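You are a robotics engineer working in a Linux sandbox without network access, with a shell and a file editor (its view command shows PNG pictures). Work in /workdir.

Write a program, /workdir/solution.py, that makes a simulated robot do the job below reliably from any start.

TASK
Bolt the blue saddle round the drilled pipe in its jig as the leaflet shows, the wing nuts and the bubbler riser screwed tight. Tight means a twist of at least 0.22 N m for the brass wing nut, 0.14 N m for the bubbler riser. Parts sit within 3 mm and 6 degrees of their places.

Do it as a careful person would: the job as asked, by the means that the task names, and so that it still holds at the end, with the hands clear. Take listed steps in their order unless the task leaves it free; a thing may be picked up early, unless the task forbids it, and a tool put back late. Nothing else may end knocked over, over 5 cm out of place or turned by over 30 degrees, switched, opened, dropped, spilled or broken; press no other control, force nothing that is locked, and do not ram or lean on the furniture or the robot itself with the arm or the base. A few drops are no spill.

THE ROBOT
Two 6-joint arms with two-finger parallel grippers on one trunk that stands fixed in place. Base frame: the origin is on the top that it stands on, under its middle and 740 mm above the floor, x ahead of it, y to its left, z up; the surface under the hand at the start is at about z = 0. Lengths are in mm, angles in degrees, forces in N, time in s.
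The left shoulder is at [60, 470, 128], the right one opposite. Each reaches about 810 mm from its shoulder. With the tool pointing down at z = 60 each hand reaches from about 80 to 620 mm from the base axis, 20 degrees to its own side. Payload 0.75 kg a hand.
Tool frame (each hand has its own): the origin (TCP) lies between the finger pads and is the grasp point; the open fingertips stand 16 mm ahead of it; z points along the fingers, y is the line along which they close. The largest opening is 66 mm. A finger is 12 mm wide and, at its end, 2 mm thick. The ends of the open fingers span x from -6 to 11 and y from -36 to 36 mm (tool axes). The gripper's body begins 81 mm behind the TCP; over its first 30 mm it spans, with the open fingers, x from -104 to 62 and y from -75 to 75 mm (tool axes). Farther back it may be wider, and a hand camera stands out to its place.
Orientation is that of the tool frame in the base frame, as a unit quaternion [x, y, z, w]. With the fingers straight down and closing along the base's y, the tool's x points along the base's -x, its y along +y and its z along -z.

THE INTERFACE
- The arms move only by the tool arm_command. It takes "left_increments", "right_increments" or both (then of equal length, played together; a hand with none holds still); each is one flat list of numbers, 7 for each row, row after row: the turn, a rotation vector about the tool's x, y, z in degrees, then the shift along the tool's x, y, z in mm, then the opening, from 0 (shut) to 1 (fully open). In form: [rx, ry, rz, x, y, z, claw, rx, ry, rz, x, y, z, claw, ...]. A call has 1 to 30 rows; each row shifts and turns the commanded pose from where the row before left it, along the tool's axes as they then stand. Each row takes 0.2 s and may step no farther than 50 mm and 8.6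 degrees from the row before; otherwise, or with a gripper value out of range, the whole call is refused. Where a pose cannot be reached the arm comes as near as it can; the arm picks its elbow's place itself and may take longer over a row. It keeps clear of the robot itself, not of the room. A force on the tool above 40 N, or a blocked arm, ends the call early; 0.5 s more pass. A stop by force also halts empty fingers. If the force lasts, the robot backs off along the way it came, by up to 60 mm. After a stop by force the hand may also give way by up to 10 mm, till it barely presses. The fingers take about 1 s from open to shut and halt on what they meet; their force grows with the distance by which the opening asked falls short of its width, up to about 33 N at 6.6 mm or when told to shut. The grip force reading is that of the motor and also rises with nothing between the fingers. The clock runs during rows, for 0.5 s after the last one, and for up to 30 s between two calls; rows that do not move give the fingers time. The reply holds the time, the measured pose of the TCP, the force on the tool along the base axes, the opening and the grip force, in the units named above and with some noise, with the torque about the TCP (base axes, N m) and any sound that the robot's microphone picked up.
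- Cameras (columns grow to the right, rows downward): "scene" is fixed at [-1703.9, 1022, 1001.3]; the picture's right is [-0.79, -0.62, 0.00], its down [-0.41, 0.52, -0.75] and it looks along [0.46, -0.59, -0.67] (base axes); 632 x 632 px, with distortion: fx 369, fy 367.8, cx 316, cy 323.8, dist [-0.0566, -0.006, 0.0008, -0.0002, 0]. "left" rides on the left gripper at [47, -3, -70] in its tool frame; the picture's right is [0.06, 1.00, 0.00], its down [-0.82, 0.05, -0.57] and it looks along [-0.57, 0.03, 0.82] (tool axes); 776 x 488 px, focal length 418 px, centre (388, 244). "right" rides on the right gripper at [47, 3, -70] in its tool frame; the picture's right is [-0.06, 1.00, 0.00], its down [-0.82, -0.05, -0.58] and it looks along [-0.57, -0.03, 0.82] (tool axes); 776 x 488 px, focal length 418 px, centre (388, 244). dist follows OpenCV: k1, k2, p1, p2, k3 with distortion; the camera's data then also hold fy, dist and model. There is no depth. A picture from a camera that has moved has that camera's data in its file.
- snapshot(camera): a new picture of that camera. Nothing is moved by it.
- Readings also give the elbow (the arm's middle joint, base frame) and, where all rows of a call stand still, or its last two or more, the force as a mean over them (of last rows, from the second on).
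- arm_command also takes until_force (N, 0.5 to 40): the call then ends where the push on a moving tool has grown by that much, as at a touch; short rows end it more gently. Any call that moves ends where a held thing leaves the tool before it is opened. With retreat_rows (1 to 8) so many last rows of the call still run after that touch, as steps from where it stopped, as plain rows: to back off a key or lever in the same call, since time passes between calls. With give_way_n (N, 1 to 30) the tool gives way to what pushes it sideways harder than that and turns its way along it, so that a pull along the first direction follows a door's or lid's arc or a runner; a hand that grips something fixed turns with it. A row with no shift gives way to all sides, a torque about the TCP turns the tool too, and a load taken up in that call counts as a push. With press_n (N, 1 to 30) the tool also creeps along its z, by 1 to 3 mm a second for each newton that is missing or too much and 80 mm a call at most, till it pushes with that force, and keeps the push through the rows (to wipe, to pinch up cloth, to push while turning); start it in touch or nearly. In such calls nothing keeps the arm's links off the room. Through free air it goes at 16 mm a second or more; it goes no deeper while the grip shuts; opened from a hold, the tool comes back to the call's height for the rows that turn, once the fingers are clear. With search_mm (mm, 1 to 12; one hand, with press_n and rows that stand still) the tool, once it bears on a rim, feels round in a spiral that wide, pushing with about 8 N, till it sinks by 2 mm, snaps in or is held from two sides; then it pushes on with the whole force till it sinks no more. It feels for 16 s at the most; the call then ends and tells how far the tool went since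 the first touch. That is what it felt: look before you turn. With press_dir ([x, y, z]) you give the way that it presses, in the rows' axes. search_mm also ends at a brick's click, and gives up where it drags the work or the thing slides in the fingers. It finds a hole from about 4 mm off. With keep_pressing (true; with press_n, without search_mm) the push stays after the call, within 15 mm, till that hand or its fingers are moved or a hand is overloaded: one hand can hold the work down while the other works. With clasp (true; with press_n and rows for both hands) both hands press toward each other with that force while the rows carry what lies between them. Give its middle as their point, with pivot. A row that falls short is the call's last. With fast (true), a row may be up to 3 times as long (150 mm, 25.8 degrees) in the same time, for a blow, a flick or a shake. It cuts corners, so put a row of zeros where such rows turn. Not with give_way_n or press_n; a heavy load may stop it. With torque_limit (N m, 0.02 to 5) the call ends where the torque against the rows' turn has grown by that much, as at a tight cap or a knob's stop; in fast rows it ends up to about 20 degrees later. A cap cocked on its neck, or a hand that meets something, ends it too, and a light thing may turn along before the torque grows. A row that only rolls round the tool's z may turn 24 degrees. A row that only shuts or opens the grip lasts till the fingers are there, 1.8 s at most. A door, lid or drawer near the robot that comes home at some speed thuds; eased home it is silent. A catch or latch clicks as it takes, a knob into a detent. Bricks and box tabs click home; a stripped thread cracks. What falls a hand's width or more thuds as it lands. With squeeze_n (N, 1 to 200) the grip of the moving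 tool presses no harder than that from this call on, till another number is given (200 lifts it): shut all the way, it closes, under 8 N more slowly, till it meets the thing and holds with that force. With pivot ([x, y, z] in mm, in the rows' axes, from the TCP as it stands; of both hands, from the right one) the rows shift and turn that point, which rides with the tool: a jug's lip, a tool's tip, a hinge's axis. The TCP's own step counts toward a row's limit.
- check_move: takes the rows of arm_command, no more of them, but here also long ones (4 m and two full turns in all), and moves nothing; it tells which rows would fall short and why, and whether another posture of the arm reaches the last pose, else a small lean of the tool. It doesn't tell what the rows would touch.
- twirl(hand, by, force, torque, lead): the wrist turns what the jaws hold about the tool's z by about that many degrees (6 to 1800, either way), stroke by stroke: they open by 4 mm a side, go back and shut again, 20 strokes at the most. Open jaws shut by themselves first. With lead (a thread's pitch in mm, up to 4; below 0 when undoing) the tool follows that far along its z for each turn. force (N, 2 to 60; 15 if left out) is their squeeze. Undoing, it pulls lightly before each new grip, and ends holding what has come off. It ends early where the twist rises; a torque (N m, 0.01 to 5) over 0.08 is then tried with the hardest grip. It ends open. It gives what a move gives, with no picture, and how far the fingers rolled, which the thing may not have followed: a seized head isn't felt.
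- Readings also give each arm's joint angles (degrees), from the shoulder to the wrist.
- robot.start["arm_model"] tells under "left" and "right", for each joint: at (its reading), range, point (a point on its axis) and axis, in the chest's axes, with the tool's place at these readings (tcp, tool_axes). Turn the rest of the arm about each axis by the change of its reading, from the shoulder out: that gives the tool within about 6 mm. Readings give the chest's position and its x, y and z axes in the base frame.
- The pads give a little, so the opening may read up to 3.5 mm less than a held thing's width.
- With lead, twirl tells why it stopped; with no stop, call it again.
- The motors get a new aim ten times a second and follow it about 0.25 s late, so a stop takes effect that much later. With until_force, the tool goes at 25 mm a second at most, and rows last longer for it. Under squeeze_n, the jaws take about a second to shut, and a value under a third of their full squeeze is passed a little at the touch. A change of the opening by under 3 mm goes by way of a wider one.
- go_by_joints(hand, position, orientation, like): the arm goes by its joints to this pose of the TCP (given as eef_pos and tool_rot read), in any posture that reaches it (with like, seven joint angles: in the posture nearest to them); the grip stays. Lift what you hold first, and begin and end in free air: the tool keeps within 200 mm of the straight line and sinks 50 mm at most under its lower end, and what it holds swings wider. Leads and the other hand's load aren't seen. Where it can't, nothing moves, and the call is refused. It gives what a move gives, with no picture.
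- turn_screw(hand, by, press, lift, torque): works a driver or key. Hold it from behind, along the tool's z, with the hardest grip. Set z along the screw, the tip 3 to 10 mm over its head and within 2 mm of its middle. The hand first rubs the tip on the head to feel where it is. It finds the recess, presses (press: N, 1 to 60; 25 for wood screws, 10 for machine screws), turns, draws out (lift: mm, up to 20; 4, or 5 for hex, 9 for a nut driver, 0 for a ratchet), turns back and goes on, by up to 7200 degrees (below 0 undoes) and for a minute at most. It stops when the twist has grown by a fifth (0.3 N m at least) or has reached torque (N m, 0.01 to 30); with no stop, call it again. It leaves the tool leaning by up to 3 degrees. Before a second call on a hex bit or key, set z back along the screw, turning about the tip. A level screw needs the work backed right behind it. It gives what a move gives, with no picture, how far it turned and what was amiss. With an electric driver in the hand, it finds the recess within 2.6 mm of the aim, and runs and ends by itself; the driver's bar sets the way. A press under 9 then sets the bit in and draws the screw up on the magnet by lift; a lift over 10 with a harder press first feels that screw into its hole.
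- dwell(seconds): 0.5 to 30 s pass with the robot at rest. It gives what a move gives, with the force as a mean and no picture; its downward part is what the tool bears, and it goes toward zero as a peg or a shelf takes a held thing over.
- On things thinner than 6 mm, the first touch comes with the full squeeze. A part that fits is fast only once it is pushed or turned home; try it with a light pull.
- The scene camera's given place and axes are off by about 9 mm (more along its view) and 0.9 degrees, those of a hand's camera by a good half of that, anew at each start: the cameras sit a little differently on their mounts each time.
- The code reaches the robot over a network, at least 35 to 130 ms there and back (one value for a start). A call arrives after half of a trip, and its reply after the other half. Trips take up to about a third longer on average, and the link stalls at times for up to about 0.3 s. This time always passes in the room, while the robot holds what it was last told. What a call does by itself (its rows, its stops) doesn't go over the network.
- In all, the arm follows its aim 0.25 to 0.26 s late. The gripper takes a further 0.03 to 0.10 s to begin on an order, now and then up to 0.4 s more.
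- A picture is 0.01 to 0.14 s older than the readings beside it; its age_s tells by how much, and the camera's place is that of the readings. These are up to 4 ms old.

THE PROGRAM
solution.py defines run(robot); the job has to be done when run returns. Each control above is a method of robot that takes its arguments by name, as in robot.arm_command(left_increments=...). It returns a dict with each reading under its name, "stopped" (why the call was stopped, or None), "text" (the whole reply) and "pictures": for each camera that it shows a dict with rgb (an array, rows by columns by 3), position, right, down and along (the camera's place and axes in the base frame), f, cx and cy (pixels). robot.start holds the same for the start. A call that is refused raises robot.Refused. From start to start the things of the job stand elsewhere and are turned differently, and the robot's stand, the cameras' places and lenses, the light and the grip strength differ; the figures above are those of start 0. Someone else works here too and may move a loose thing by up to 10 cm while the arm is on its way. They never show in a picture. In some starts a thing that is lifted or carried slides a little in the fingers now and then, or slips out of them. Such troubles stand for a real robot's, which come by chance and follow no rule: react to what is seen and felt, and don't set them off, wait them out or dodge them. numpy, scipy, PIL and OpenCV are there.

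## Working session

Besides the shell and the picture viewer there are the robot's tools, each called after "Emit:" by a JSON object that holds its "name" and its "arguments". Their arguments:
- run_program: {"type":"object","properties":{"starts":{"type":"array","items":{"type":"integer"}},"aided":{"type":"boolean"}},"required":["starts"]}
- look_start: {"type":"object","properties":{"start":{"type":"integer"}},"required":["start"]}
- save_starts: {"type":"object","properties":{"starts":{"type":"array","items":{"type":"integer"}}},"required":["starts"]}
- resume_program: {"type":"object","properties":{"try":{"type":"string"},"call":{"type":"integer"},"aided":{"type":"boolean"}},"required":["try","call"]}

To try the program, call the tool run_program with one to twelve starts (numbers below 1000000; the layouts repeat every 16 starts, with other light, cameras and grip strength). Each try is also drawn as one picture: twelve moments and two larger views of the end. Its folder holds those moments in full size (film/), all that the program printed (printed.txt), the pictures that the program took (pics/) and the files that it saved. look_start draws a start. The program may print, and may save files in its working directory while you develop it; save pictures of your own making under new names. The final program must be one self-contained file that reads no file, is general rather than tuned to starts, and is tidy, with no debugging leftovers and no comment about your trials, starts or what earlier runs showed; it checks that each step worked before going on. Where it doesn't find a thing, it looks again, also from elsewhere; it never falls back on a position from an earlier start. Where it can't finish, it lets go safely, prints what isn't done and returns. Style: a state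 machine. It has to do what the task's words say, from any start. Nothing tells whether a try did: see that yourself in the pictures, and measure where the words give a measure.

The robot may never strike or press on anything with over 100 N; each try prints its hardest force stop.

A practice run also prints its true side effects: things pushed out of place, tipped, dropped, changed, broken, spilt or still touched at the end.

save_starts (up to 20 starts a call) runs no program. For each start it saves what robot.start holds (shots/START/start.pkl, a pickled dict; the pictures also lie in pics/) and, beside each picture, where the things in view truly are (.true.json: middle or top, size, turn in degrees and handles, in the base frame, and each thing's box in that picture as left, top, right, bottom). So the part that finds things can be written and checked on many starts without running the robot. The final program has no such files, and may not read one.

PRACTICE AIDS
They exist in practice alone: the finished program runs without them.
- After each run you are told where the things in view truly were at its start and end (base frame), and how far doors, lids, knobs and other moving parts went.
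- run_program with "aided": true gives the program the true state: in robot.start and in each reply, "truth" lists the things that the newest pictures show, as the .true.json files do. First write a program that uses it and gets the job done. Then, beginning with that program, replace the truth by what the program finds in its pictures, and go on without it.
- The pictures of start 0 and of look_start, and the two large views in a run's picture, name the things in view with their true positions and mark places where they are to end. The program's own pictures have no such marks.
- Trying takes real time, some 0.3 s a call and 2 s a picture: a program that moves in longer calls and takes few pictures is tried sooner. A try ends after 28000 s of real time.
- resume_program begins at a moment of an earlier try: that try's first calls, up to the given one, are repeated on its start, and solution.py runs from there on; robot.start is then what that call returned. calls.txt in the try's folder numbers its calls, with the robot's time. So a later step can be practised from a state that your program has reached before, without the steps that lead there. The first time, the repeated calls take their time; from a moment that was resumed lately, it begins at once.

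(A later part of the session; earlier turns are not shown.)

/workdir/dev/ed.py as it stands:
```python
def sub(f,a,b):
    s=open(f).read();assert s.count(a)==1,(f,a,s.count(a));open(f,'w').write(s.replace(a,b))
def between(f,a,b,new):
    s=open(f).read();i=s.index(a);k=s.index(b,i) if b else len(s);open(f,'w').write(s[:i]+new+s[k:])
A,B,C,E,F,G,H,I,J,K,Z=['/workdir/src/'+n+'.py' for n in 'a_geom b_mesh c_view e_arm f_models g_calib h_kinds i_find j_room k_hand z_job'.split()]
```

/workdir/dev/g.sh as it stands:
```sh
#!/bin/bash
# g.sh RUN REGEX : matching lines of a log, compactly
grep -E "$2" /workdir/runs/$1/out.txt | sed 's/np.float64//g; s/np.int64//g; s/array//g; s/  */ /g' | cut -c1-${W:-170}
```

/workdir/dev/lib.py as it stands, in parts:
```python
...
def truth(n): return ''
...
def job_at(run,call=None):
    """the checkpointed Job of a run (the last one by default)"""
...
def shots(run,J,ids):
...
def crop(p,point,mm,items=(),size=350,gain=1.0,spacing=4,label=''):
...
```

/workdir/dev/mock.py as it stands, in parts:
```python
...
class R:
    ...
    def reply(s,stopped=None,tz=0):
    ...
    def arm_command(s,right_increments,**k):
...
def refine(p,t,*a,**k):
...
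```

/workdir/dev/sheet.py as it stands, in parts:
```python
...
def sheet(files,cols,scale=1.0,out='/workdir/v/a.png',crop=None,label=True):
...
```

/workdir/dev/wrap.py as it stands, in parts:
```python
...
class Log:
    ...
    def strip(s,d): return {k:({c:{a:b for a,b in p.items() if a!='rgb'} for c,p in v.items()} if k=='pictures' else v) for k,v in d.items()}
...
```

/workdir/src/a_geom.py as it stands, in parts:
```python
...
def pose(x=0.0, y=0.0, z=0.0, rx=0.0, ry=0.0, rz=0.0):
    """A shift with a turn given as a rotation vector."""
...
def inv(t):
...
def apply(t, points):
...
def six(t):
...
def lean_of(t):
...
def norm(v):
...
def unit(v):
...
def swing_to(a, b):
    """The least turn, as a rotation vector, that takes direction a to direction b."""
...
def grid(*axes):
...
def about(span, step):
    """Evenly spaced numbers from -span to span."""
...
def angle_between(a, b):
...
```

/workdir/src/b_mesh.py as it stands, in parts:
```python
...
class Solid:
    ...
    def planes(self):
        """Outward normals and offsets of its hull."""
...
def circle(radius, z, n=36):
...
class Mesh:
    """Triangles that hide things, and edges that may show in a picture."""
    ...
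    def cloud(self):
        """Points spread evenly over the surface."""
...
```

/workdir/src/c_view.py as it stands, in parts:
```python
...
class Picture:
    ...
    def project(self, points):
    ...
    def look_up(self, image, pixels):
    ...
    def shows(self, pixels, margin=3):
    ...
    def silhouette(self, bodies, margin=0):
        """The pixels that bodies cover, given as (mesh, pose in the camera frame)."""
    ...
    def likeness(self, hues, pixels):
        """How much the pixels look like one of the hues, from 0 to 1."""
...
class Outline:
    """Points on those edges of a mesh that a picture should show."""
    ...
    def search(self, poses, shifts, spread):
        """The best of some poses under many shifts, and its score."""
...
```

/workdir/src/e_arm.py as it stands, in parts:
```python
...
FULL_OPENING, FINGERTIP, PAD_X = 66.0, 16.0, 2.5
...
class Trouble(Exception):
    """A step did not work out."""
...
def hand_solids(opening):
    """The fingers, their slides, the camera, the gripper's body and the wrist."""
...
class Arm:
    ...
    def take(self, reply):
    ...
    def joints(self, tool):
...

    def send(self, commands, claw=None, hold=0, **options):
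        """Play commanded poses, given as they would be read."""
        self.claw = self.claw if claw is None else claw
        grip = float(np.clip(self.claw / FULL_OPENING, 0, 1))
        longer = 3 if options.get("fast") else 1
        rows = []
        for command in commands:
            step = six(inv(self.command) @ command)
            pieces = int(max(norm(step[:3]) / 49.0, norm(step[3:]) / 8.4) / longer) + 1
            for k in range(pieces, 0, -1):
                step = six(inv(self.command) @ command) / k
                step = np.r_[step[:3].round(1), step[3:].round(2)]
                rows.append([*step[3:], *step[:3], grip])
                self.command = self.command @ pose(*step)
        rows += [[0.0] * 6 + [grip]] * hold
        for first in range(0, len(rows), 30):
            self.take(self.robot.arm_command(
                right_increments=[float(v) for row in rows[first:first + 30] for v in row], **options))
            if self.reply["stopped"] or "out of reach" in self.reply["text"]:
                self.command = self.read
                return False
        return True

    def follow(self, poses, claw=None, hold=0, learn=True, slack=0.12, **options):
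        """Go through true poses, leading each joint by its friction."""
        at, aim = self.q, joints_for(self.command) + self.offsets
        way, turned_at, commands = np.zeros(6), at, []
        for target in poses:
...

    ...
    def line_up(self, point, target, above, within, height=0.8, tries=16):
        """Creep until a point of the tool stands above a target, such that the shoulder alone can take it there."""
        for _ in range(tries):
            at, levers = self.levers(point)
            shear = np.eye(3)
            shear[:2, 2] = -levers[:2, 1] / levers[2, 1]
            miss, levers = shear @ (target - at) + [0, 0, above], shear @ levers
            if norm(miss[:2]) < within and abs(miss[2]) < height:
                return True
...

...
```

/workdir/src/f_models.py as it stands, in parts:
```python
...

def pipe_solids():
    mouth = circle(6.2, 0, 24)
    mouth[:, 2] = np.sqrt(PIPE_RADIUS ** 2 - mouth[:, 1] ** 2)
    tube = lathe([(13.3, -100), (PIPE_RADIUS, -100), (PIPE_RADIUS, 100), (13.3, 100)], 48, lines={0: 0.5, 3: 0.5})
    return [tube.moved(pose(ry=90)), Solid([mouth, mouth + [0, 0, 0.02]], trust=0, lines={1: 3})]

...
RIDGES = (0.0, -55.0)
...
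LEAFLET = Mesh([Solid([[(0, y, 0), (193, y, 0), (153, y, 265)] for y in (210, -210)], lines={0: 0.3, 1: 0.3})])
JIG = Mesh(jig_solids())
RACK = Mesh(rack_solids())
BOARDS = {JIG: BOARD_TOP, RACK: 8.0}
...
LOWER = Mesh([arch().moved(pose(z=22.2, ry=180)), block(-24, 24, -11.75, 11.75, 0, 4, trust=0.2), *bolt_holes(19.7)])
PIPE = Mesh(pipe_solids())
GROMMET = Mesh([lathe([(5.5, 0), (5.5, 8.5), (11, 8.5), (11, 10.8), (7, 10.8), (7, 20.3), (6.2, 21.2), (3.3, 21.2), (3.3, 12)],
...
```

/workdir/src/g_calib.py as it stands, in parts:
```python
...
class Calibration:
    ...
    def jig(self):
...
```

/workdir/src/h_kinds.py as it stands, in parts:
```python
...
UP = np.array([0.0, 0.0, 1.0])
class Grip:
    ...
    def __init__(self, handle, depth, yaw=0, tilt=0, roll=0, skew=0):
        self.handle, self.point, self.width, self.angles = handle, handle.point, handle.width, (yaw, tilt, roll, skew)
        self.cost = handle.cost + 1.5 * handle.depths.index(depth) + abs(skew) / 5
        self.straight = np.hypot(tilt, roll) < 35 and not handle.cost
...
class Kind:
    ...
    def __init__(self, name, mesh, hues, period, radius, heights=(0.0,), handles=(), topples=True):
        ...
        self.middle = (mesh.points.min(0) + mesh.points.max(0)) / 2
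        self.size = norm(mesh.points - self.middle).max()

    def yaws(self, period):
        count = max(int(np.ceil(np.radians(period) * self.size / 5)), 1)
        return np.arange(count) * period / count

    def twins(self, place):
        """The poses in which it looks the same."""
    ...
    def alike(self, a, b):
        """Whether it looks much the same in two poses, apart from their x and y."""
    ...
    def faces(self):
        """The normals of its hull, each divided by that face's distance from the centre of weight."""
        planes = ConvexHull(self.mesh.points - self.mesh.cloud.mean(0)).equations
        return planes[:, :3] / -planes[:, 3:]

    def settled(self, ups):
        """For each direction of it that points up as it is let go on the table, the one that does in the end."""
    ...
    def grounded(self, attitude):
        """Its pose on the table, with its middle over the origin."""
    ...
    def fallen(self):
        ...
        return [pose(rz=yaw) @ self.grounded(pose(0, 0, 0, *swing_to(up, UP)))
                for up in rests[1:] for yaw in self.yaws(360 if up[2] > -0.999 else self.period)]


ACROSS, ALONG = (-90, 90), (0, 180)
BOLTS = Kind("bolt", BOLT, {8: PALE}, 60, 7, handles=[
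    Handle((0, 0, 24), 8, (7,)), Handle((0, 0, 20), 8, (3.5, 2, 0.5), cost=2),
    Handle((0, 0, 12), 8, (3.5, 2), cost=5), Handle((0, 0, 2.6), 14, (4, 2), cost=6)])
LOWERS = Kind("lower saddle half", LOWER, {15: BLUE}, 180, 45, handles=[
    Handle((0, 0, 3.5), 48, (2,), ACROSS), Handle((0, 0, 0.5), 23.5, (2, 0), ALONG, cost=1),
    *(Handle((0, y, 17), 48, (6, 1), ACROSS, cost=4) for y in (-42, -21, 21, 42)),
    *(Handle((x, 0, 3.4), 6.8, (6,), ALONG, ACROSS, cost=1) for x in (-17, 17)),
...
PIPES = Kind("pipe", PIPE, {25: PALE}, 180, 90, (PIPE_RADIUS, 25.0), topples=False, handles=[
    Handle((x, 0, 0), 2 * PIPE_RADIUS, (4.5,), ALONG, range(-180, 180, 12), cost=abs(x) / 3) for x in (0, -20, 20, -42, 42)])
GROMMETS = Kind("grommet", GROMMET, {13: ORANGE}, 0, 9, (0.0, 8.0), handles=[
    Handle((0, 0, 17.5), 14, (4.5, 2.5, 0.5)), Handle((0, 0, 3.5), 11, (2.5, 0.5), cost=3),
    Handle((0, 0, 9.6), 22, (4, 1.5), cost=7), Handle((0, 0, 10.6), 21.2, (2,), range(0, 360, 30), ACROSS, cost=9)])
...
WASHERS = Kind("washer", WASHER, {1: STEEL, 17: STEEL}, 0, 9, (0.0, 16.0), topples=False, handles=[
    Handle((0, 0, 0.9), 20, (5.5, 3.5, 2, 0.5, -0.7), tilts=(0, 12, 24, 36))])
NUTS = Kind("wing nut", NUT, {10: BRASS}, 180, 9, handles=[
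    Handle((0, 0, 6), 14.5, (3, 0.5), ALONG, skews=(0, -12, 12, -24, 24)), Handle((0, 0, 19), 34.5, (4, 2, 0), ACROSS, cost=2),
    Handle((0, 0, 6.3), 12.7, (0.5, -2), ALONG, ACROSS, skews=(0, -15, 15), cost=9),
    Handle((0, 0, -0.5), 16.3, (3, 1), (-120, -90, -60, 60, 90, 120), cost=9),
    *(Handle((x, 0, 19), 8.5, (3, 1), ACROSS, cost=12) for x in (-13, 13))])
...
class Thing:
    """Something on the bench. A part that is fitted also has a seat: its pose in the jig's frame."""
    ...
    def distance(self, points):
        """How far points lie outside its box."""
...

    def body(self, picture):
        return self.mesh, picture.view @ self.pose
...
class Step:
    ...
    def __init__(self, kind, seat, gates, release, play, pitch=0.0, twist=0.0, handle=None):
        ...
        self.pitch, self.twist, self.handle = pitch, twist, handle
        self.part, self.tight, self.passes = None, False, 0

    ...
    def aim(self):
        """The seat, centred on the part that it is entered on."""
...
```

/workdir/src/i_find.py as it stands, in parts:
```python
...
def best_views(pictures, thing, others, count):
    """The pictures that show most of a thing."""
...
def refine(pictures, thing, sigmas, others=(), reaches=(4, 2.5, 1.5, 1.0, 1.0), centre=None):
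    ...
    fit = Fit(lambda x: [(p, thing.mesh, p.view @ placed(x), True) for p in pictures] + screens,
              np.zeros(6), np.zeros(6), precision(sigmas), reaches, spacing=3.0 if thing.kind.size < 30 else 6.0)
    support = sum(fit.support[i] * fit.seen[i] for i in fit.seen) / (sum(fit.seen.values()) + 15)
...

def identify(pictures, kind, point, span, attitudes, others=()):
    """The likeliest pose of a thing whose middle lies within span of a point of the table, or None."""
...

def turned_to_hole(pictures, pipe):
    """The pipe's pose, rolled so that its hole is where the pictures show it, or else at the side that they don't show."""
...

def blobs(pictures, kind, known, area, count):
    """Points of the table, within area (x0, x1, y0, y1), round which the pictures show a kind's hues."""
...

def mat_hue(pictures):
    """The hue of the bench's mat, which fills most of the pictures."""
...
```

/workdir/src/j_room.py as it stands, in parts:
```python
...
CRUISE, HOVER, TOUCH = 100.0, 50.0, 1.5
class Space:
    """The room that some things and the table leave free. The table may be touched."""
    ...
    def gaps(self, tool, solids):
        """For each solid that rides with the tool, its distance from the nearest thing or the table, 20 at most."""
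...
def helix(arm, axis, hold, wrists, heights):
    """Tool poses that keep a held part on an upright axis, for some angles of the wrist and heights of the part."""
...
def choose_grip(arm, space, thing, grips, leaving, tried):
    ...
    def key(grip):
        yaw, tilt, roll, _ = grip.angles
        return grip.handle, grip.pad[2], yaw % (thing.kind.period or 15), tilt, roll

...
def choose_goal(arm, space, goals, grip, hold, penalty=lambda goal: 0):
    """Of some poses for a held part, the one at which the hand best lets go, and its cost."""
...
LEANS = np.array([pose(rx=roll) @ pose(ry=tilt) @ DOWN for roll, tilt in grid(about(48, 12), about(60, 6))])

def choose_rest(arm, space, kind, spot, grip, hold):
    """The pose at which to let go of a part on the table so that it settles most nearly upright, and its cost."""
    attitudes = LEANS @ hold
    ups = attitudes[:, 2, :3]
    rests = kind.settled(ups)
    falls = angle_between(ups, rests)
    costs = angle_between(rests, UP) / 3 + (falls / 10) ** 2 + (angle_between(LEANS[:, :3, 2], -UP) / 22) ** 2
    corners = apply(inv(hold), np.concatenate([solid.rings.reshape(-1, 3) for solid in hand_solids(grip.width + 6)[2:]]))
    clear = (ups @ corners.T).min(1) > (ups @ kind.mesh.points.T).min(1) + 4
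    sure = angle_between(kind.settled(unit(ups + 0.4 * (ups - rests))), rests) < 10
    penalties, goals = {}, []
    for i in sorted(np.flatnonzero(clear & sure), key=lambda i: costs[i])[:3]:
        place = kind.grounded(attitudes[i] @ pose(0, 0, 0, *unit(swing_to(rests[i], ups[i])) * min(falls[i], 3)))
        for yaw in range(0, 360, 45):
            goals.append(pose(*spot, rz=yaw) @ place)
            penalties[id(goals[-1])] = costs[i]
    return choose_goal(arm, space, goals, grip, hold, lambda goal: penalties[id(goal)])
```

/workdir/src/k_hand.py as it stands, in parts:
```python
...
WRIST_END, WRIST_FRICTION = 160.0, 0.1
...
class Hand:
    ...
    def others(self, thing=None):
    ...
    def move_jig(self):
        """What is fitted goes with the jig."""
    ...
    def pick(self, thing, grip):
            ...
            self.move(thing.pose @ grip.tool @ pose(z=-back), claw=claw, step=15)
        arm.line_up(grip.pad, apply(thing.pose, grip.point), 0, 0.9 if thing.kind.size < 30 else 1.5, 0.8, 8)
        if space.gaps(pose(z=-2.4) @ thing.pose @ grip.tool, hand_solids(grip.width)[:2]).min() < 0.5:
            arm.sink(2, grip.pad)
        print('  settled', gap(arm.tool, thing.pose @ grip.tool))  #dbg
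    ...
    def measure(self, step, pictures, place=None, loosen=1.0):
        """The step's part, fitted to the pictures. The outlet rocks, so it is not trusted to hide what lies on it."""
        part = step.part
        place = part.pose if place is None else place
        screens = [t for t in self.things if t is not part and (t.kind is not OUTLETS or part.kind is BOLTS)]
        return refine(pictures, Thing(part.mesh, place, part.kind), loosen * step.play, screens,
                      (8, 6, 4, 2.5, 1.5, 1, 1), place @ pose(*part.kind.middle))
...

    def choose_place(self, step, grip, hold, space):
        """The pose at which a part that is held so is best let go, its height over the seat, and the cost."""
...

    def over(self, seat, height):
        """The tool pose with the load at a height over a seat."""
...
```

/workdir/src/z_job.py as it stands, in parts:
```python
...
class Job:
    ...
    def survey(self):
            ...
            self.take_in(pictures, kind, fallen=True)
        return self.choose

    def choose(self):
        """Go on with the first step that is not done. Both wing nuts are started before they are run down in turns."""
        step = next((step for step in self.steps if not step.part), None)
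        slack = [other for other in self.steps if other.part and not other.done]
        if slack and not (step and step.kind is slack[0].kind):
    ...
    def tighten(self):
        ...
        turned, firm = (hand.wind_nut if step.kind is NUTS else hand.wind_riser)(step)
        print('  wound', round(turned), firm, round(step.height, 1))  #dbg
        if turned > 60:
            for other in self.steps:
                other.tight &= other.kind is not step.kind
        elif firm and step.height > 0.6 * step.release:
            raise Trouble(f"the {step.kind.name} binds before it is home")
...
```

```bash
cd /workdir/dev; python3 t71.py 028_start69 484 501 | cut -c1-190;  python3 t71.py 028_start36 389 402 | cut -c1-190; grep -h settled ../runs/02[568]*/out.txt | sed 's/[][]/ /g' | awk '{if ($4<-1.5||$4>1.5||$2>1.5||$2<-1.5||$3>1.5||$3<-1.5) print $2,$3,$4; n++} END{print n}' | tr '\n' ';'
```

```text
484 arm_command 16 {'fast': True} 644.4 [321.5, 79.1, 70.2] [65.3, 39.2, 0.0, 64.4, -2.8, 52.5, -169.5] [0.7, 2.1, 1.9] 66.1 
485 go_by_joints 0 {'position': array([320.3,  81.5,  78.6])} 645.1 [321.1, 78.5, 68.6] [65.3, 39.2, 0.0, 64.6, -2.8, 52.4, -169.6] [1.0, 2.1, 1.6] 66.1 
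486 snap
487 arm_command 2 {} 646.4 [328.4, 93.6, 43.5] [65.3, 44.3, 0.0, 60.2, -3.0, 51.3, -170.4] [-2.8, -6.5, 0.4] 45.2 
488 snap
489 arm_command 1 {} 648.0 [330.9, 98.8, 32.4] [65.2, 46.4, 0.0, 58.6, -2.6, 50.8, -170.5] [-3.3, -7.0, 0.1] 31.9 
490 arm_command 2 {} 649.0 [332.2, 99.0, 30.8] [65.0, 46.6, 0.0, 58.6, -2.3, 50.6, -170.8] [0.1, 1.6, 1.1] 31.9 
491 arm_command 2 {} 649.9 [331.4, 96.2, 28.5] [65.0, 46.5, 0.0, 58.9, -2.3, 51.1, -170.8] [0.5, 1.6, -1.2] 31.9 
492 arm_command 2 {} 650.9 [331.7, 97.6, 29.7] [65.0, 46.5, 0.0, 58.8, -2.3, 50.6, -171.0] [-3.0, -6.7, -0.5] 31.9 
493 arm_command 2 {} 651.8 [331.7, 98.9, 29.5] [65.0, 46.6, 0.0, 58.8, -2.1, 50.3, -171.2] [-0.7, -1.8, -0.2] 31.9 
494 arm_command 2 {} 652.8 [330.7, 95.7, 26.4] [65.0, 46.5, 0.0, 59.3, -2.1, 50.6, -171.2] [3.1, 7.3, -0.9] 31.9 
495 arm_command 2 {} 653.8 [331.0, 96.4, 28.1] [65.0, 46.5, 0.0, 59.1, -2.1, 50.7, -171.2] [-2.7, -4.6, -0.6] 31.9 
496 arm_command 2 {} 654.8 [332.0, 98.1, 30.0] [65.0, 46.5, 0.0, 58.8, -2.2, 50.4, -171.2] [-1.9, -3.5, -0.1] 31.9 
497 arm_command 2 {} 655.7 [331.9, 95.7, 25.0] [64.9, 46.5, 0.0, 59.7, -2.2, 49.9, -171.2] [1.6, 6.6, -0.9] 31.9 
498 arm_command 3 {} 656.9 [331.2, 93.8, 24.4] [64.9, 46.5, 0.0, 59.6, -2.2, 50.6, -171.2] [-2.0, -5.0, 0.8] 31.9 
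499 arm_command 2 {} 658.2 [331.6, 95.4, 24.6] [64.9, 46.6, 0.0, 59.5, -2.2, 50.3, -171.5] [-0.1, -1.4, 3.2] 18.1 
500 arm_command 3 {} 659.4 [329.9, 93.9, 53.2] [64.9, 44.3, 0.0, 58.1, -1.8, 53.9, -171.9] [-0.1, 0.7, -3.2] 18.1 
389 arm_command 16 {'fast': True} 509.7 [341.3, 91.5, 71.3] [61.1, 43.9, 0.0, 55.7, 8.8, 56.6, 162.0] [0.2, 1.7, 1.4] 66.0 
390 go_by_joints 0 {'position': array([341.9,  93.7,  78.7])} 510.5 [341.3, 91.5, 70.8] [61.1, 43.9, 0.0, 55.8, 8.8, 56.5, 162.0] [0.2, 1.8, 1.5] 66.0 
391 snap
392 arm_command 3 {} 512.0 [348.2, 102.5, 38.8] [61.8, 49.0, 0.0, 52.5, 6.0, 54.5, 169.0] [-3.8, -7.3, 0.1] 45.0 
393 snap
394 arm_command 1 {} 513.5 [348.1, 111.8, 28.7] [61.9, 51.3, 0.0, 50.3, 7.2, 53.7, 165.7] [-3.7, -7.0, 0.3] 31.8 
395 arm_command 2 {} 514.5 [348.2, 113.1, 30.4] [61.9, 51.7, 0.0, 49.1, 7.3, 54.8, 165.4] [-3.7, -7.4, -0.2] 31.8 
396 arm_command 2 {} 515.4 [349.3, 115.0, 31.4] [61.9, 51.7, 0.0, 49.1, 7.4, 54.0, 165.4] [-1.9, -2.1, 1.5] 31.8 
397 arm_command 2 {} 516.4 [349.6, 113.0, 30.2] [61.7, 51.7, 0.0, 49.1, 7.3, 54.5, 165.4] [3.1, 6.2, -1.9] 31.8 
398 arm_command 3 {} 517.5 [349.1, 112.5, 27.3] [61.7, 51.9, 0.0, 49.4, 7.5, 54.2, 165.3] [-4.4, -7.9, 1.0] 31.8 
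399 arm_command 2 {} 518.7 [349.8, 113.7, 27.6] [61.7, 52.3, 0.0, 48.6, 7.5, 54.6, 165.3] [-3.1, -5.8, 0.9] 18.7 
400 arm_command 4 {} 520.1 [351.1, 114.4, 59.3] [61.7, 50.8, 0.0, 45.3, 6.8, 58.9, 166.4] [0.2, -0.5, -2.6] 18.7 
401 snap
0.39 2.21 -0.98;0.81 -0.67 -3.45;0.32 -1.23 -1.82;0.64 0.51 -2.77;-1.67 1. -1.5;-1.17 -0.86 -1.61;-0.21 0.24 -2.3;0.14 -0.46 -1.81;0.31 2.07 -0.22;0.91 0.61 -1.67;-1.01 -2.86 -4.08;150;
```

```bash
cd /workdir; for r in runs/02[5-8]_*; do echo -n "${r#runs/}: "; grep -E 'seated pipe|roll |seated grommet' $r/out.txt | sed 's/[][]/ /g' | awk '{if($1=="roll") printf "R(%.0f %.1f) ",$2,$3; else if($2=="pipe") printf "P%.1f ",$12; else printf "G%.1f ",$12}' | cut -c1-150; echo; done; cat src/b_mesh.py
```

```text
025_start26: P-0.2 P0.1 G0.0 R(2 0.1) R(4 0.1) 

025_start28: P-0.1 P-0.0 G-1.1 R(4 -0.0) G-1.1 G-1.2 R(0 -0.3) R(3 -0.3) 

025_start30: P-0.4 P-0.5 G0.2 R(3 -0.5) R(1 -0.5) 

025_start31: P0.6 P0.2 G1.1 R(2 0.3) R(-3 0.3) 

026_start16: P0.8 P1.0 G2.2 R(0 1.0) 

026_start18: 
026_start20: P0.7 P0.6 G1.6 R(1 0.6) 

026_start41: 
026_start42: P-0.3 P-0.2 G-0.4 R(-2 -0.2) R(-1 -0.2) 

026_start53: P-0.6 P-1.1 G2.0 G2.0 P1.1 

027_start20: 
028_start32: P-0.3 P-0.8 G-0.5 R(-2 -0.8) 

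028_start34: P0.5 P2.1 G1.5 G1.5 R(-1 2.1) G1.5 G-3.7 P-2.1 P-0.1 P-0.1 P-1.8 P-1.7 G-1.6 R(-1 -1.7) G-1.6 G-0.0 P-1.2 P-0.4 G1.0 G1.2 P-1.2 P-0.0 G0.9 R(0 -0.0) R

028_start36: P0.1 P0.0 G-0.7 R(-1 0.0) 

028_start46: P-1.6 P-1.4 G-1.0 R(3 -1.5) R(4 -1.5) 

028_start57: P0.1 P0.1 G0.1 R(-1 0.1) R(-1 0.1) 

028_start69: P-0.1 P0.6 G0.9 R(2 0.6) G0.9 G0.8 R(2 0.6) 

# ---------------------------------------------------------------- shapes

class Solid:
    """A skin over rings of points. The rings run anticlockwise about the way in which they advance."""

    def __init__(self, rings, trust=1.0, lines=None):
        rings = np.asarray(rings, float)
        self.rings = np.concatenate([0 * rings[:1] + rings[0].mean(0), rings, 0 * rings[:1] + rings[-1].mean(0)])
        self.trust = trust
        self.lines = lines or {}

    def moved(self, t):
        return Solid(apply(t, self.rings[1:-1]), self.trust, self.lines)

    @cached_property
    def bounds(self):
        return np.float32([self.rings.min((0, 1)), self.rings.max((0, 1))])[..., None]

    @cached_property
    def planes(self):
        """Outward normals and offsets of its hull."""
        return np.unique(ConvexHull(self.rings.reshape(-1, 3)).equations.round(3), axis=0)


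def circle(radius, z, n=36):
    a = np.arange(n) * 2 * np.pi / n
    return np.c_[radius * np.cos(a), radius * np.sin(a), np.full(n, float(z))]


def hexagon(flats, z, n=36):
    """Corners on the x axis."""
    a = np.arange(n) * 360 / n
    return circle(flats / 2 / np.cos(np.radians(wrap(a + 30, 60))), z, n)


def lathe(profile, n=36, **how):
    return Solid([circle(r, z, n) for r, z in profile], **how)


def block(x0, x1, y0, y1, z0, z1, **how):
    (x0, x1), (y0, y1) = sorted((x0, x1)), sorted((y0, y1))
    return Solid([[(x0, y0, z), (x1, y0, z), (x1, y1, z), (x0, y1, z)] for z in (z0, z1)], **how)


class Mesh:
    """Triangles that hide things, and edges that may show in a picture."""

    def __init__(self, solids):
        points, quads, ends, sides, trust, drawn = [], [], [], [], [], []
        first_point = first_quad = 0
        for solid in solids:
            m, n = solid.rings.shape[:2]
            at = first_point + np.arange(m * n).reshape(m, n)
            on = np.roll(at, -1, 1)
            quad = first_quad + np.arange((m - 1) * n).reshape(m - 1, n)
            points.append(solid.rings.reshape(-1, 3))
            quads.append(np.stack([at[:-1], on[:-1], on[1:], at[1:]], -1).reshape(-1, 4))
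            ends += [np.stack([at[1:-1], on[1:-1]], -1), np.stack([at[1:-2], at[2:-1]], -1)]
            sides += [np.stack([quad[:-1], quad[1:]], -1), np.stack([quad, np.roll(quad, 1, 1)], -1)[1:-1]]
            trust += [np.repeat([solid.lines.get(i, solid.trust) for i in range(m - 2)], n),
                      np.full((m - 3) * n, solid.trust)]
            drawn += [np.repeat([i in solid.lines for i in range(m - 2)], n), np.zeros((m - 3) * n, bool)]
            first_point += m * n
            first_quad += (m - 1) * n
        self.points, self.quads = np.concatenate(points), np.concatenate(quads)
        corner = self.points[self.quads]
        self.normals = unit(np.cross(corner[:, 2] - corner[:, 0], corner[:, 3] - corner[:, 1]))
        self.middles = corner.mean(1)
        ends, sides = (np.concatenate([a.reshape(-1, 2) for a in group]) for group in (ends, sides))
        trust, drawn = np.concatenate(trust), np.concatenate(drawn)
        fold = (self.normals[sides[:, 0]] * self.normals[sides[:, 1]]).sum(1)
        keep = (trust > 0) & (drawn | (fold < 0.9999))
        self.ends, self.sides, self.trust = ends[keep], sides[keep], trust[keep]
        self.crease = (drawn | (fold < 0.87))[keep]

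    def facing(self, eye):
        return ((eye - self.middles) * self.normals).sum(1) > 0

    @cached_property
    def cloud(self):
        """Points spread evenly over the surface."""
        spacing = np.clip(np.ptp(self.points, axis=0).max() / 50, 2, 12)
        points = []
        for a, b, c, d in self.points[self.quads]:
            u, v = grid(*(np.linspace(0, 1, 2 + int(max(norm(e), norm(f)) / spacing))
                          for e, f in ((b - a, c - d), (d - a, c - b)))).T[..., None]
            points.append((a + (b - a) * u) * (1 - v) + (d + (c - d) * u) * v)
        points = np.concatenate(points)
        return points[np.unique(np.rint(points / spacing), axis=0, return_index=True)[1]]

    @cached_property
    def box(self):
        return block(*np.c_[self.points.min(0), self.points.max(0)].ravel())


def strap(half_width, sections, **how):
    """A band as wide as x runs; each section gives y and z of its upper face, then of its lower face."""
    return Solid([[(-half_width, y0, z0), (half_width, y0, z0), (half_width, y1, z1), (-half_width, y1, z1)]
                  for y0, z0, y1, z1 in sections], **how)


def spot(radius, n=24, trust=1.0):
    """A round mark on a face, such as the mouth of a hole."""
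    return lathe([(radius, 0), (radius, 0.02)], n, trust=0, lines={1: trust})
```

```bash
cd /workdir/dev; cat ../src/a_geom.py; cat reg.py
```

```text
import heapq
import time
from contextlib import suppress
from functools import cache, cached_property

import cv2
import numpy as np
from scipy.spatial import ConvexHull
from scipy.spatial.transform import Rotation


# ---------------------------------------------------------------- geometry (mm, degrees)

def turn(vector):
    return cv2.Rodrigues(np.radians(np.asarray(vector, float)))[0]


def turn_of(matrix):
    return Rotation.from_matrix(matrix[:3, :3]).as_rotvec(degrees=True)


def pose(x=0.0, y=0.0, z=0.0, rx=0.0, ry=0.0, rz=0.0):
    """A shift with a turn given as a rotation vector."""
    out = np.eye(4)
    out[:3, :3] = turn([rx, ry, rz])
    out[:3, 3] = x, y, z
    return out


def frame(position, axes):
    out = np.eye(4)
    out[:3, :3] = axes[:3, :3]
    out[:3, 3] = position
    return out


def inv(t):
    return frame(-t[:3, :3].T @ t[:3, 3], t[:3, :3].T)


def apply(t, points):
    return np.asarray(points, float) @ t[:3, :3].T + t[:3, 3]


def six(t):
    return np.r_[t[:3, 3], turn_of(t)]


def nudged(t, step):
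    """t shifted and turned about its own origin, along the axes of its parent."""
    return frame(t[:3, 3] + step[:3], turn(step[3:6]) @ t[:3, :3])


def gap(a, b):
    """The step with which nudged() takes b to a."""
    return np.r_[a[:3, 3] - b[:3, 3], turn_of(a[:3, :3] @ b[:3, :3].T)]


def yaw_of(t):
    return np.degrees(np.arctan2(t[1, 0] - t[0, 1], t[0, 0] + t[1, 1]))


def lean_of(t):
    return np.degrees(np.arccos(np.clip(t[2, 2], -1, 1)))


def wrap(angle, period=360.0):
    return (angle + period / 2) % period - period / 2


def norm(v):
    return np.linalg.norm(v, axis=-1)


def unit(v):
    return v / np.maximum(norm(v), 1e-9)[..., None]


def swing_to(a, b):
    """The least turn, as a rotation vector, that takes direction a to direction b."""
    axis = np.cross(a, b)
    return np.degrees(np.arctan2(norm(axis), np.dot(a, b))) * (unit(axis) if norm(axis) > 1e-9 else np.array([1.0, 0, 0]))


def grid(*axes):
    return np.stack(np.meshgrid(*axes, indexing="ij"), -1).reshape(-1, len(axes))


def about(span, step):
    """Evenly spaced numbers from -span to span."""
    return step * np.arange(-int(span / step), int(span / step) + 1)


def precision(*sigmas):
    return np.diag(1 / np.concatenate([np.atleast_1d(s) for s in sigmas]).astype(float) ** 2)


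def slopes(function, x, step=1e-3):
    """A function's value and its Jacobian."""
    value = function(x)
    return value, np.stack([(function(x + d) - value) / step for d in step * np.eye(len(x))], -1)


def angle_between(a, b):
    return np.degrees(np.arccos(np.clip((unit(a) * unit(b)).sum(-1), -1, 1)))


def steps_to(start, end, step):
    """Evenly spaced numbers after start, up to end."""
    return np.linspace(start, end, 2 + int(abs(end - start) / step))[1:]


def cheapest(options, *costs):
    """The option with the least sum of costs, and that sum. Later costs are worked out only where they can matter."""
    heap = [(0.0, i, 0) for i in range(len(options))]
    while heap:
        total, i, stage = heapq.heappop(heap)
        if stage == len(costs):
            return options[i], total
        total += costs[stage](options[i])
        if np.isfinite(total):
            heapq.heappush(heap, (total, i, stage + 1))
    return None, np.inf
from lib import *
import lib,time,sys
RUNS=sys.argv[2:] or ('016_start3','016_start4','016_start6','016_start7','020_start1','022_start8','023_start21','024_start37','024_start25')
only=sys.argv[1].split(',') if len(sys.argv)>1 and sys.argv[1]!='all' else None
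for run in RUNS:
    S=pickle.load(open(f'/workdir/runs/{run}/states.pkl','rb'));J=job_at(run,min(S))
    n=int([l for l in open(f'/workdir/runs/{run}/out.txt') if l.startswith('== choose')][0].split()[-1])
    P=shots(run,J,range(n));print('#',run,n)
    old=J.hand.things[:]
    for k in lib.STOCK:
        if only and k.name.split()[-1] not in only: continue
        order=list(lib.STOCK);known=[t for t in old if t.kind is None or t.kind in order and order.index(t.kind)<order.index(k)]
        t0=time.time();F=search(P,k,known,lib.BENCH,lib.STOCK[k])
        print('  ',k.name,[(six(t.pose)[[0,1,2,5]].round(1).tolist(),round(float(t.merit),2),round(t.share,2)) for t in F],round(time.time()-t0,1))
```

```bash
cd /workdir/dev; python3 - <<'E'
from ed import *
# 1. open fingers that lose touch with a thing go on
sub(A,"import heapq\n","import heapq\nimport re\n")
between(E,'    def send(self','    def follow(','''    def send(self, commands, claw=None, hold=0, **options):
        """Play commanded poses, given as they would be read. Tells whether the arm got through them.
        The robot stops where a thing leaves the fingers; if they are not meant to hold it, the move is taken up again."""
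        self.claw = self.claw if claw is None else claw
        grip = float(np.clip(self.claw / FULL_OPENING, 0, 1))
        longer = 3 if options.get("fast") else 1
        rows, aims = [], []
        for command in commands:
            step = six(inv(self.command) @ command)
            pieces = int(max(norm(step[:3]) / 49.0, norm(step[3:]) / 8.4) / longer) + 1
            for k in range(pieces, 0, -1):
                step = six(inv(self.command) @ command) / k
                step = np.r_[step[:3].round(1), step[3:].round(2)]
                rows.append([*step[3:], *step[:3], grip])
                self.command = self.command @ pose(*step)
                aims.append(self.command)
        rows += [[0.0] * 6 + [grip]] * hold
        for first in range(0, len(rows), 30):
            self.take(self.robot.arm_command(
                right_increments=[float(v) for row in rows[first:first + 30] for v in row], **options))
            if self.reply["stopped"] or "out of reach" in self.reply["text"]:
                self.command = self.read
                parted = re.search(r"row (\\d+).*left the tool", str(self.reply["stopped"]))
                return bool(parted and grip) and self.send(aims[first + int(parted[1]) - 1:], None, hold, **options)
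        return True

''')
sub(E,'''        """Creep until a point of the tool stands above a target, such that the shoulder alone can take it there."""
        for _ in range(tries):
''','''        """Creep until a point of the tool stands above a target, such that the shoulder alone can take it there.
        The joints slip by fits, so the longer it takes, the less exact it has to be."""
        for ease in 1 + 1.5 * (np.arange(tries) / tries) ** 2:
''')
sub(E,"if norm(miss[:2]) < within and abs(miss[2]) < height:","if norm(miss[:2]) < ease * within and abs(miss[2]) < ease * height:")
# 2. release heights
between(K,'    def choose_place(','    def over(self, seat','''    def choose_place(self, step, grip, hold, space, most=3):
        """The pose at which a part that is held so is best let go, its height over the seat, and the cost.
        Where the fingers lack room, it is let go higher, by most at the most."""
        higher = max(step.release, 0) + np.arange(1, most + 1)
        for extra, release in enumerate([step.release, *higher[higher <= step.entry - 2]]):
            seat = pose(z=max(release, 0)) @ self.jig.pose @ step.aim()
            goals = step.kind.twins(seat)
            if step.pitch:
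                goals = [tool @ hold for tool in helix(self.arm, seat, hold, np.arange(-WRIST_END, 0, 15), 0)]
            goal, cost = choose_goal(self.arm, space, goals, grip, hold,
                                     lambda goal: bool(step.pitch) * (self.arm.joints(goal @ inv(hold))[5] + WRIST_END) / 30)
            if goal is not None:
                break
        return goal, release, cost + 0.4 * extra ** 2

    def choose_seat(self, step):
        """The seat in the jig's frame, turned as suits the load, and the height at which the fingers must let go."""
        goal, release, _ = self.choose_place(step, self.grip, self.hold, Space(self.others()), 6)
        if goal is None:
            raise Trouble(f"the {step.kind.name} can't be fitted as it is held")
        return pose(z=-max(release, 0)) @ inv(self.jig.pose) @ goal, release

''')
sub(K,"        if space.gaps(pose(z=-2.4) @ thing.pose @ grip.tool, hand_solids(grip.width)[:2]).min() < 0.5:\n",
"        if grip.depth < 4 and space.gaps(pose(z=-2.4) @ thing.pose @ grip.tool, hand_solids(grip.width)[:2]).min() < 0.5:\n")
sub(H,"        self.handle, self.point, self.width, self.angles = handle, handle.point, handle.width, (yaw, tilt, roll, skew)\n",
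"        self.handle, self.point, self.width = handle, handle.point, handle.width\n        self.depth, self.angles = depth, (yaw, tilt, roll, skew)\n")
sub(J,"return grip.handle, grip.pad[2], yaw","return grip.handle, grip.depth, yaw")
# 3. rests
between(J,'def choose_rest(',None,'''def choose_rest(arm, space, kind, spot, grip, hold):
    """The pose at which to let go of a part over the table so that it settles most nearly upright, and its cost.
    Where the fingertips reach past it, it has to drop a little."""
    attitudes = LEANS @ hold
    ups = attitudes[:, 2, :3]
    rests = kind.settled(ups)
    falls = angle_between(ups, rests)
    bottom = (ups @ kind.mesh.points.T).min(1)
    under = [bottom - (ups @ apply(inv(hold), solid.rings.reshape(-1, 3)).T).min(1) for solid in hand_solids(grip.width + 6)]
    drops = np.maximum(np.max(under[:2], 0) - TOUCH, 0)
    costs = angle_between(rests, UP) / 3 + (falls / 10) ** 2 + (angle_between(LEANS[:, :3, 2], -UP) / 22) ** 2 + drops
    clear = np.max(under[2:], 0) < drops - 4
    sure = angle_between(kind.settled(unit(ups + 0.4 * (ups - rests))), rests) < 10
    penalties, goals = {}, []
    for i in sorted(np.flatnonzero(clear), key=lambda i: costs[i] + 100 * ~sure[i])[:3]:
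        place = kind.grounded(attitudes[i] @ pose(0, 0, 0, *unit(swing_to(rests[i], ups[i])) * min(falls[i], 3)))
        for yaw in range(0, 360, 45):
            goals.append(pose(*spot + 1.1 * drops[i] * UP, rz=yaw) @ place)
            penalties[id(goals[-1])] = costs[i] + 100 * ~sure[i]
    return choose_goal(arm, space, goals, grip, hold, lambda goal: penalties[id(goal)])
''')
# 5. binding
sub(H,"self.part, self.tight, self.passes = None, False, 0","self.part, self.tight, self.passes, self.turned = None, False, 0, 0.0")
sub(Z,"""        print('  wound', round(turned), firm, round(step.height, 1))  #dbg
""","""        print('  wound', round(turned), firm, round(step.height, 1), truth('nut'), truth('half'), truth('pipe'), truth('riser'))  #dbg
        step.turned += turned
""")
sub(Z,"elif firm and step.height > 0.6 * step.release:","elif firm and step.height > 0.6 * step.release > step.pitch * step.turned / 360:")
# 6. the grommet goes with the pipe
sub(Z,"""            return self.choose
        raise Trouble("the pipe does not lie true")""","""            return self.choose
        for step in self.steps:
            if step.base is pipe and step.part:
                step.part.seat = step.aim()
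        self.hand.move_jig()
        raise Trouble("the pipe does not lie true")""")
# seated pipe: its ends are not trusted
sub(F,'''def pipe_solids():
''','''def pipe_solids(end_trust):
''')
sub(F,"48, lines={0: 0.5, 3: 0.5})","48,\n                 lines={0: end_trust / 2, 1: end_trust, 2: end_trust, 3: end_trust / 2})")
sub(F,"PIPE = Mesh(pipe_solids())","PIPE, PIPE_IN_JIG = Mesh(pipe_solids(1.0)), Mesh(pipe_solids(0.0))")
sub(K,'''        """The step's part, fitted to the pictures. The outlet rocks, so it is not trusted to hide what lies on it."""
        part = step.part
''','''        """The step's part, fitted to the pictures. The outlet rocks, so it is not trusted to hide what lies on it,
        and the pipe's ends are too like the stops beside them."""
        part, mesh = step.part, PIPE_IN_JIG if step.kind is PIPES else step.kind.mesh
''')
sub(K,"Thing(part.mesh, place, part.kind), loosen","Thing(mesh, place, part.kind), loosen")
E
python3 - <<'E'
exec(open('/workdir/dev/lib.py').read())
import pickle
print(len(PIPE.ends),PIPE.trust.sum(),PIPE.crease.sum())
old={};
for f in sorted(glob.glob('/workdir/keep/src_028/[a-f]_*.py')): exec(open(f).read(),old)
print(len(old['PIPE'].ends),old['PIPE'].trust.sum(),old['PIPE'].crease.sum())
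E
```

```text
264 264.0 216
264 264.0 216
```

```bash
cd /workdir/dev; python3 - <<'E'
from ed import *
between(I,'def identify(','def turned_to_hole(','''def identify(pictures, kind, point, span, attitudes, others=(), rise=0.0):
    """The likeliest pose of a thing within span of a point, or None. Its height is known but for rise."""
    views = best_views(pictures, Thing(kind.mesh, pose(*point) @ attitudes[0], kind), others, 3)
    if not views:
        return None
    scale = min(norm(apply(p.view, point + 10 * UP)) for p in views) / views[0].f
    spread = 4 if max(kind.size / 12, span / 8) > 2 * scale else 2
    shifts = grid(*[about(span, 0.8 * spread * scale)] * 2, about(rise, 2 * spread * scale))

    def slid(start):
        outlines = [Outline(p, kind.mesh, p.view @ start, spacing=max(3, kind.size / scale / 9)) for p in views]
        merit = sum(o.weights.sum() * o.sweep(o.picture.view @ start, shifts @ o.picture.camera[:3, :3], spread)
                    for o in outlines) / (sum(o.weights.sum() for o in outlines) + 5)
        return merit.max(), pose(*shifts[merit.argmax()]) @ start

    def best(starts, count):
        """Fit from the likeliest few that differ."""
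        places = []
        for _, place in sorted(map(slid, starts), key=lambda entry: -entry[0]):
            if len(places) < count and not any(kind.alike(place, other) for other in places):
                places.append(place)
        leans = [10 if rise else 0.5 if lean_of(place) < 1 else 5 for place in places]
        return [refine(views, Thing(kind.mesh, place, kind), (5, 5, 1.5 + rise / 4, lean, lean, 10), others)
                for place, lean in zip(places, leans)]

    def merit(thing):
        return thing.merit * (1.05 if lean_of(thing.pose) < 3 else 1)

    fallen = kind.topples and len(attitudes) > len(kind.upright)
    thing = max(best([pose(*point) @ attitude for attitude in attitudes], 5 if fallen or rise else 2), key=merit)
    if fallen and not rise and 0.35 < thing.merit < 0.75:
        spot = pose(*point[:2], apply(thing.pose, kind.mesh.points)[:, 2].min())
        tips = [pose(rx=rx, ry=ry) for angle in (12, 26) for rx, ry, _ in circle(angle, 0, 8)]
        thing = max(thing, *best([spot @ kind.grounded(tip @ thing.pose) for tip in tips], 2), key=merit)
    return thing


''')
between(I,'def blobs(','def mat_hue(','''def blobs(pictures, kind, known, area, count, levels=(0,)):
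    """Points within area (x0, x1, y0, y1), at some levels, over which the pictures show a kind's hues."""
    step = max(2.0, kind.radius / 10)
    xs, ys = np.arange(*area[:2], step), np.arange(*area[2:], step)
    points = grid(levels, xs, ys)[:, [1, 2, 0]]
    sums = np.zeros((len(kind.hues), 2, len(points)))
    for picture in pictures:
        taken = picture.silhouette([thing.body(picture) for thing in known], 3)
        for (total, views), (height, hue) in zip(sums, kind.hues.items()):
            seen = apply(picture.view, points + height * UP)
            pixels = picture.project(seen)
            shown = np.flatnonzero(picture.shows(pixels) & (seen[:, 2] > 20) & ~picture.look_up(taken, pixels))
            weight = (300 / norm(seen[shown])) ** 2
            total[shown] += weight * picture.likeness([hue], pixels[shown])
            views[shown] += weight

    def share(layer, radius):
        total, views = ([cv2.GaussianBlur(level, (0, 0), radius / 2 / step) for level in a.reshape(-1, len(xs), len(ys))]
                        for a in layer)
        return np.ravel(total) / (np.ravel(views) + 0.25)

    merit = np.max([share(layer, kind.radius) - share(layer, 3 * kind.radius) for layer in sums], 0)
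    for thing in known:
        if thing.mesh is LEAFLET:
            merit[thing.distance(points + UP) < 14] = 0
    found = []
    while len(found) < count and merit.max() > 0.02:
        found.append(points[merit.argmax()])
        merit[norm((points - found[-1]) * [1, 1, 0.5]) < min(1.8 * kind.radius, 60)] = 0
    return found


def square(point, span):
    return point[0] - span, point[0] + span, point[1] - span, point[1] + span


def leads(pictures, kind, known, area, fallen):
    """Where and how a thing may lie, as arguments for identify: on the table or a board, or fallen onto the work."""
    boards = [thing for thing in known if thing.mesh in BOARDS and (fallen or thing.mesh is RACK and kind.small)]
    others = [thing for thing in known if thing not in boards]
    ridges = [apply(board.pose, (0, y, 0)) * [1, 1, 0] for board in boards if board.mesh is RACK for y in RIDGES]
    points = [point for point in ridges if kind is WASHERS and area[0] < point[0] < area[1] and area[2] < point[1] < area[3]
              and all(thing.distance(point + 17 * UP) > 5 for thing in others)]
    for point in points + blobs(pictures, kind, others, area, 14 if not fallen else 10 if kind.small else 4):
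        attitudes = kind.upright
        if fallen:
            floor = max([BOARDS[board.mesh] for board in boards if board.distance(point + UP) < 0], default=0)
            attitudes = attitudes + [pose(z=floor) @ attitude for attitude in kind.fallen + (attitudes if floor else [])]
        yield point, 9 if kind.size < 50 else 0.45 * kind.size, attitudes, others
    for jig in (board for board in boards if board.mesh is JIG and kind.small):
        x0, x1, y0, y1 = square(jig.pose[:2, 3], 120)
        shared = max(x0, area[0]), min(x1, area[1]), max(y0, area[2]), min(y1, area[3])
        doubles = [thing for thing in others if thing.kind and thing.kind.resembles(kind)]
        if min(np.diff(shared)[::2]) > 10:
            for point in blobs(pictures, kind, doubles, shared, 3, range(24, 96, 8)):
                yield point + min(kind.hues) * UP, 7, kind.tumbled, others, 12


def search(pictures, kind, known, area, count=1, fallen=False, least=0.45):
    """Up to count things of a kind in an area, the likeliest first."""
    found = []
    for lead in leads(pictures, kind, known, area, fallen):
        thing = identify(pictures, kind, *lead)
        if thing and not (kind.small and any(thing.pierces(board) for board in known if board.mesh in BOARDS)):
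            found = sorted([*found, thing], key=lambda t: -t.merit)
        found = [t for i, t in enumerate(found) if all(norm(t.middle - u.middle) > kind.size for u in found[:i])][:count]
        if len(found) == count and found[-1].merit > 0.7:
            break
    found = [thing for thing in found if thing.merit > least]
    for pipe in found if kind is PIPES else ():
        pipe.pose = turned_to_hole(pictures, pipe)
    return found


''')
sub(H,"""        self.size = norm(mesh.points - self.middle).max()
""","""        self.size = norm(mesh.points - self.middle).max()
        self.small = self.size < 30

    def resembles(self, other):
        return any(norm(np.subtract(a, b)[:2]) < 0.15 for a in self.hues.values() for b in other.hues.values())
""")
sub(H,'''        planes = ConvexHull(self.mesh.points - self.mesh.cloud.mean(0)).equations
        return planes[:, :3] / -planes[:, 3:]
''','''        normals, offsets = np.split(self.mesh.hull, [3], 1)
        return normals / -(offsets + normals @ self.mesh.cloud.mean(0)[:, None])
''')
sub(B,'''    @cached_property
    def box(self):''','''    @cached_property
    def hull(self):
        """Outward normals and offsets."""
        return ConvexHull(self.points).equations

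    @cached_property
    def box(self):''')
sub(H,'''for yaw in self.yaws(360 if up[2] > -0.999 else self.period)]
''','''for yaw in self.yaws(360 if up[2] > -0.999 else self.period)]

    @cached_property
    def tumbled(self):
        """Its poses about its middle when it leans on something."""
        leans = range(0, 181 if self.topples else 91, 18)
        tips = [tip for lean in leans for tip in circle(lean, 0, 1 + int(20 * np.sin(np.radians(lean))))]
        return [pose(0, 0, 0, *tip) @ pose(rz=spin) @ pose(*-self.middle)
                for tip in tips for spin in range(0, self.period or 1, 30)]
''')
sub(H,'''    def body(self, picture):''','''    def pierces(self, other):
        """Whether it would have to stand inside another thing."""
        points = apply(inv(self.pose) @ other.pose, other.mesh.cloud)
        points = points[norm(points - self.kind.middle) < self.kind.size]
        return bool(((points @ self.mesh.hull[:, :3].T + self.mesh.hull[:, 3]).max(1) < -3.5).any())

    def body(self, picture):''')
sub(I,"spacing=3.0 if thing.kind.size < 30 else 6.0","spacing=3.0 if thing.kind.small else 6.0")
sub(K,"0.9 if thing.kind.size < 30 else 1.5","0.9 if thing.kind.small else 1.5")
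E
cat > t95.py <<'E'
from lib import *
import lib,time
print({k.name:(round(k.size,1),len(k.tumbled)) for k in (BOLTS,NUTS,WASHERS,GROMMETS)})
ims=[]
for run,ids,kind in (('026_start16',[94,95,96,97],NUTS),('026_start53',[96,97,98,99],GROMMETS)):
    print([l.strip()[:90] for l in open(f'/workdir/runs/{run}/out.txt') if l.startswith('== ')][-8:])
E
python3 t95.py; W=130 ./g.sh 026_start16 '>> find|TROUBLE|hint|found' | tail -22 | head -12;  W=130 ./g.sh 026_start53 '>> find|TROUBLE|== ' | tail -32
```

```text
{'bolt': (np.float64(17.3), 270), 'wing nut': (np.float64(19.0), 810), 'washer': (np.float64(10.0), 78), 'grommet': (np.float64(12.3), 135)}
['== choose wing nut @ call 610 shot 125', '== choose wing nut @ call 667 shot 147', '== choose wing nut @ call 706 shot 163', '== choose wing nut @ call 745 shot 179', '== choose wing nut @ call 793 shot 198', '== choose wing nut @ call 832 shot 214', '== choose wing nut @ call 880 shot 233', '== choose wing nut @ call 928 shot 252']
['== choose grommet @ call 381 shot 99', '== choose grommet @ call 382 shot 100', '== choose grommet @ call 449 shot 125', '== choose grommet @ call 516 shot 150', '== choose grommet @ call 592 shot 178', '== choose grommet @ call 671 shot 206', '== choose grommet @ call 747 shot 234', '== choose grommet @ call 815 shot 259']
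>> find wing nut 1072.6
 hint wing nut [425.63 127.39 0.43 0.01 0.02 167.23] 0 0.45 0.39
 found wing nut []
TROUBLE no wing nut is to be seen
>> find wing nut 1127.9
 hint wing nut [423.2 127.59 1.61 13.1 -4.39 133.3 ] 11 0.48 0.4
 found wing nut []
 hint wing nut [ 248.91 -588.16 10.19 58. 60.8 -87.7 ] 74 0.36 0.44
 found wing nut []
TROUBLE no wing nut is to be seen
>> find wing nut 1198.4
 hint wing nut [413.32 120.89 16.02 54.61 92.49 71.24] 97 0.49 0.4
== choose bolt @ call 92 shot 27
== choose lower saddle half @ call 129 shot 34
== choose pipe @ call 159 shot 41
== choose grommet @ call 210 shot 50
TROUBLE the grommet is not where it was
== choose grommet @ call 215 shot 51
>> find grommet 279.5
== choose grommet @ call 310 shot 83
>> find grommet 427.4
TROUBLE the grommet is not in its place
== choose grommet @ call 381 shot 99
== choose grommet @ call 382 shot 100
>> find grommet 514.2
TROUBLE no grommet is to be seen
== choose grommet @ call 449 shot 125
>> find grommet 610.4
TROUBLE no grommet is to be seen
== choose grommet @ call 516 shot 150
>> find grommet 704.1
TROUBLE no grommet is to be seen
== choose grommet @ call 592 shot 178
>> find grommet 810.2
TROUBLE no grommet is to be seen
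== choose grommet @ call 671 shot 206
>> find grommet 930.6
TROUBLE no grommet is to be seen
== choose grommet @ call 747 shot 234
>> find grommet 1035.0
TROUBLE no grommet is to be seen
== choose grommet @ call 815 shot 259
>> find grommet 1132.7
TROUBLE no grommet is to be seen
```

```bash
cd /workdir/dev; W=110 ./g.sh 026_start16 'TROUBLE|== ' | sed -n '8,18p'; cat > t95.py <<'E'
from lib import *
import lib,time
ims=[]
for run,call,ids,kind in (('026_start16',None,eval(sys.argv[1]),NUTS),('026_start53',382,[100,101,102],GROMMETS)):
    J=job_at(run,call);H=J.hand;P=shots(run,J,ids)
    known=[t for t in H.things if not (t.kind is kind and t.seat is None and norm(t.middle-H.jig.pose[:3,3])<100)]
    t0=time.time()
    for lead in leads(P,kind,known,square(H.jig.pose[:2,3],135),True):
        t1=time.time();t=identify(P,kind,*lead)
        if t: print(lead[0].round(),len(lead),six(t.pose).round(1),round(t.merit,2),round(t.share,2),t.pierces(H.jig),round(time.time()-t1,1))
    F=search(P,kind,known,square(H.jig.pose[:2,3],135),5,True,.3);print(time.time()-t0)
    ims+=[crop(p,F[0].middle,40,F[:1],350,spacing=2,label='%.2f'%F[0].merit) for p in P[:3]]
sheet(ims,3,1)
E
```

```text
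== choose washer @ call 355 shot 73
== choose washer @ call 426 shot 82
== choose wing nut @ call 467 shot 89
TROUBLE the wing nut is not in its place
== choose wing nut @ call 515 shot 97
== choose wing nut @ call 516 shot 98
TROUBLE no wing nut is to be seen
== choose wing nut @ call 564 shot 117
== choose wing nut @ call 610 shot 125
TROUBLE no wing nut is to be seen
== choose wing nut @ call 667 shot 147
```

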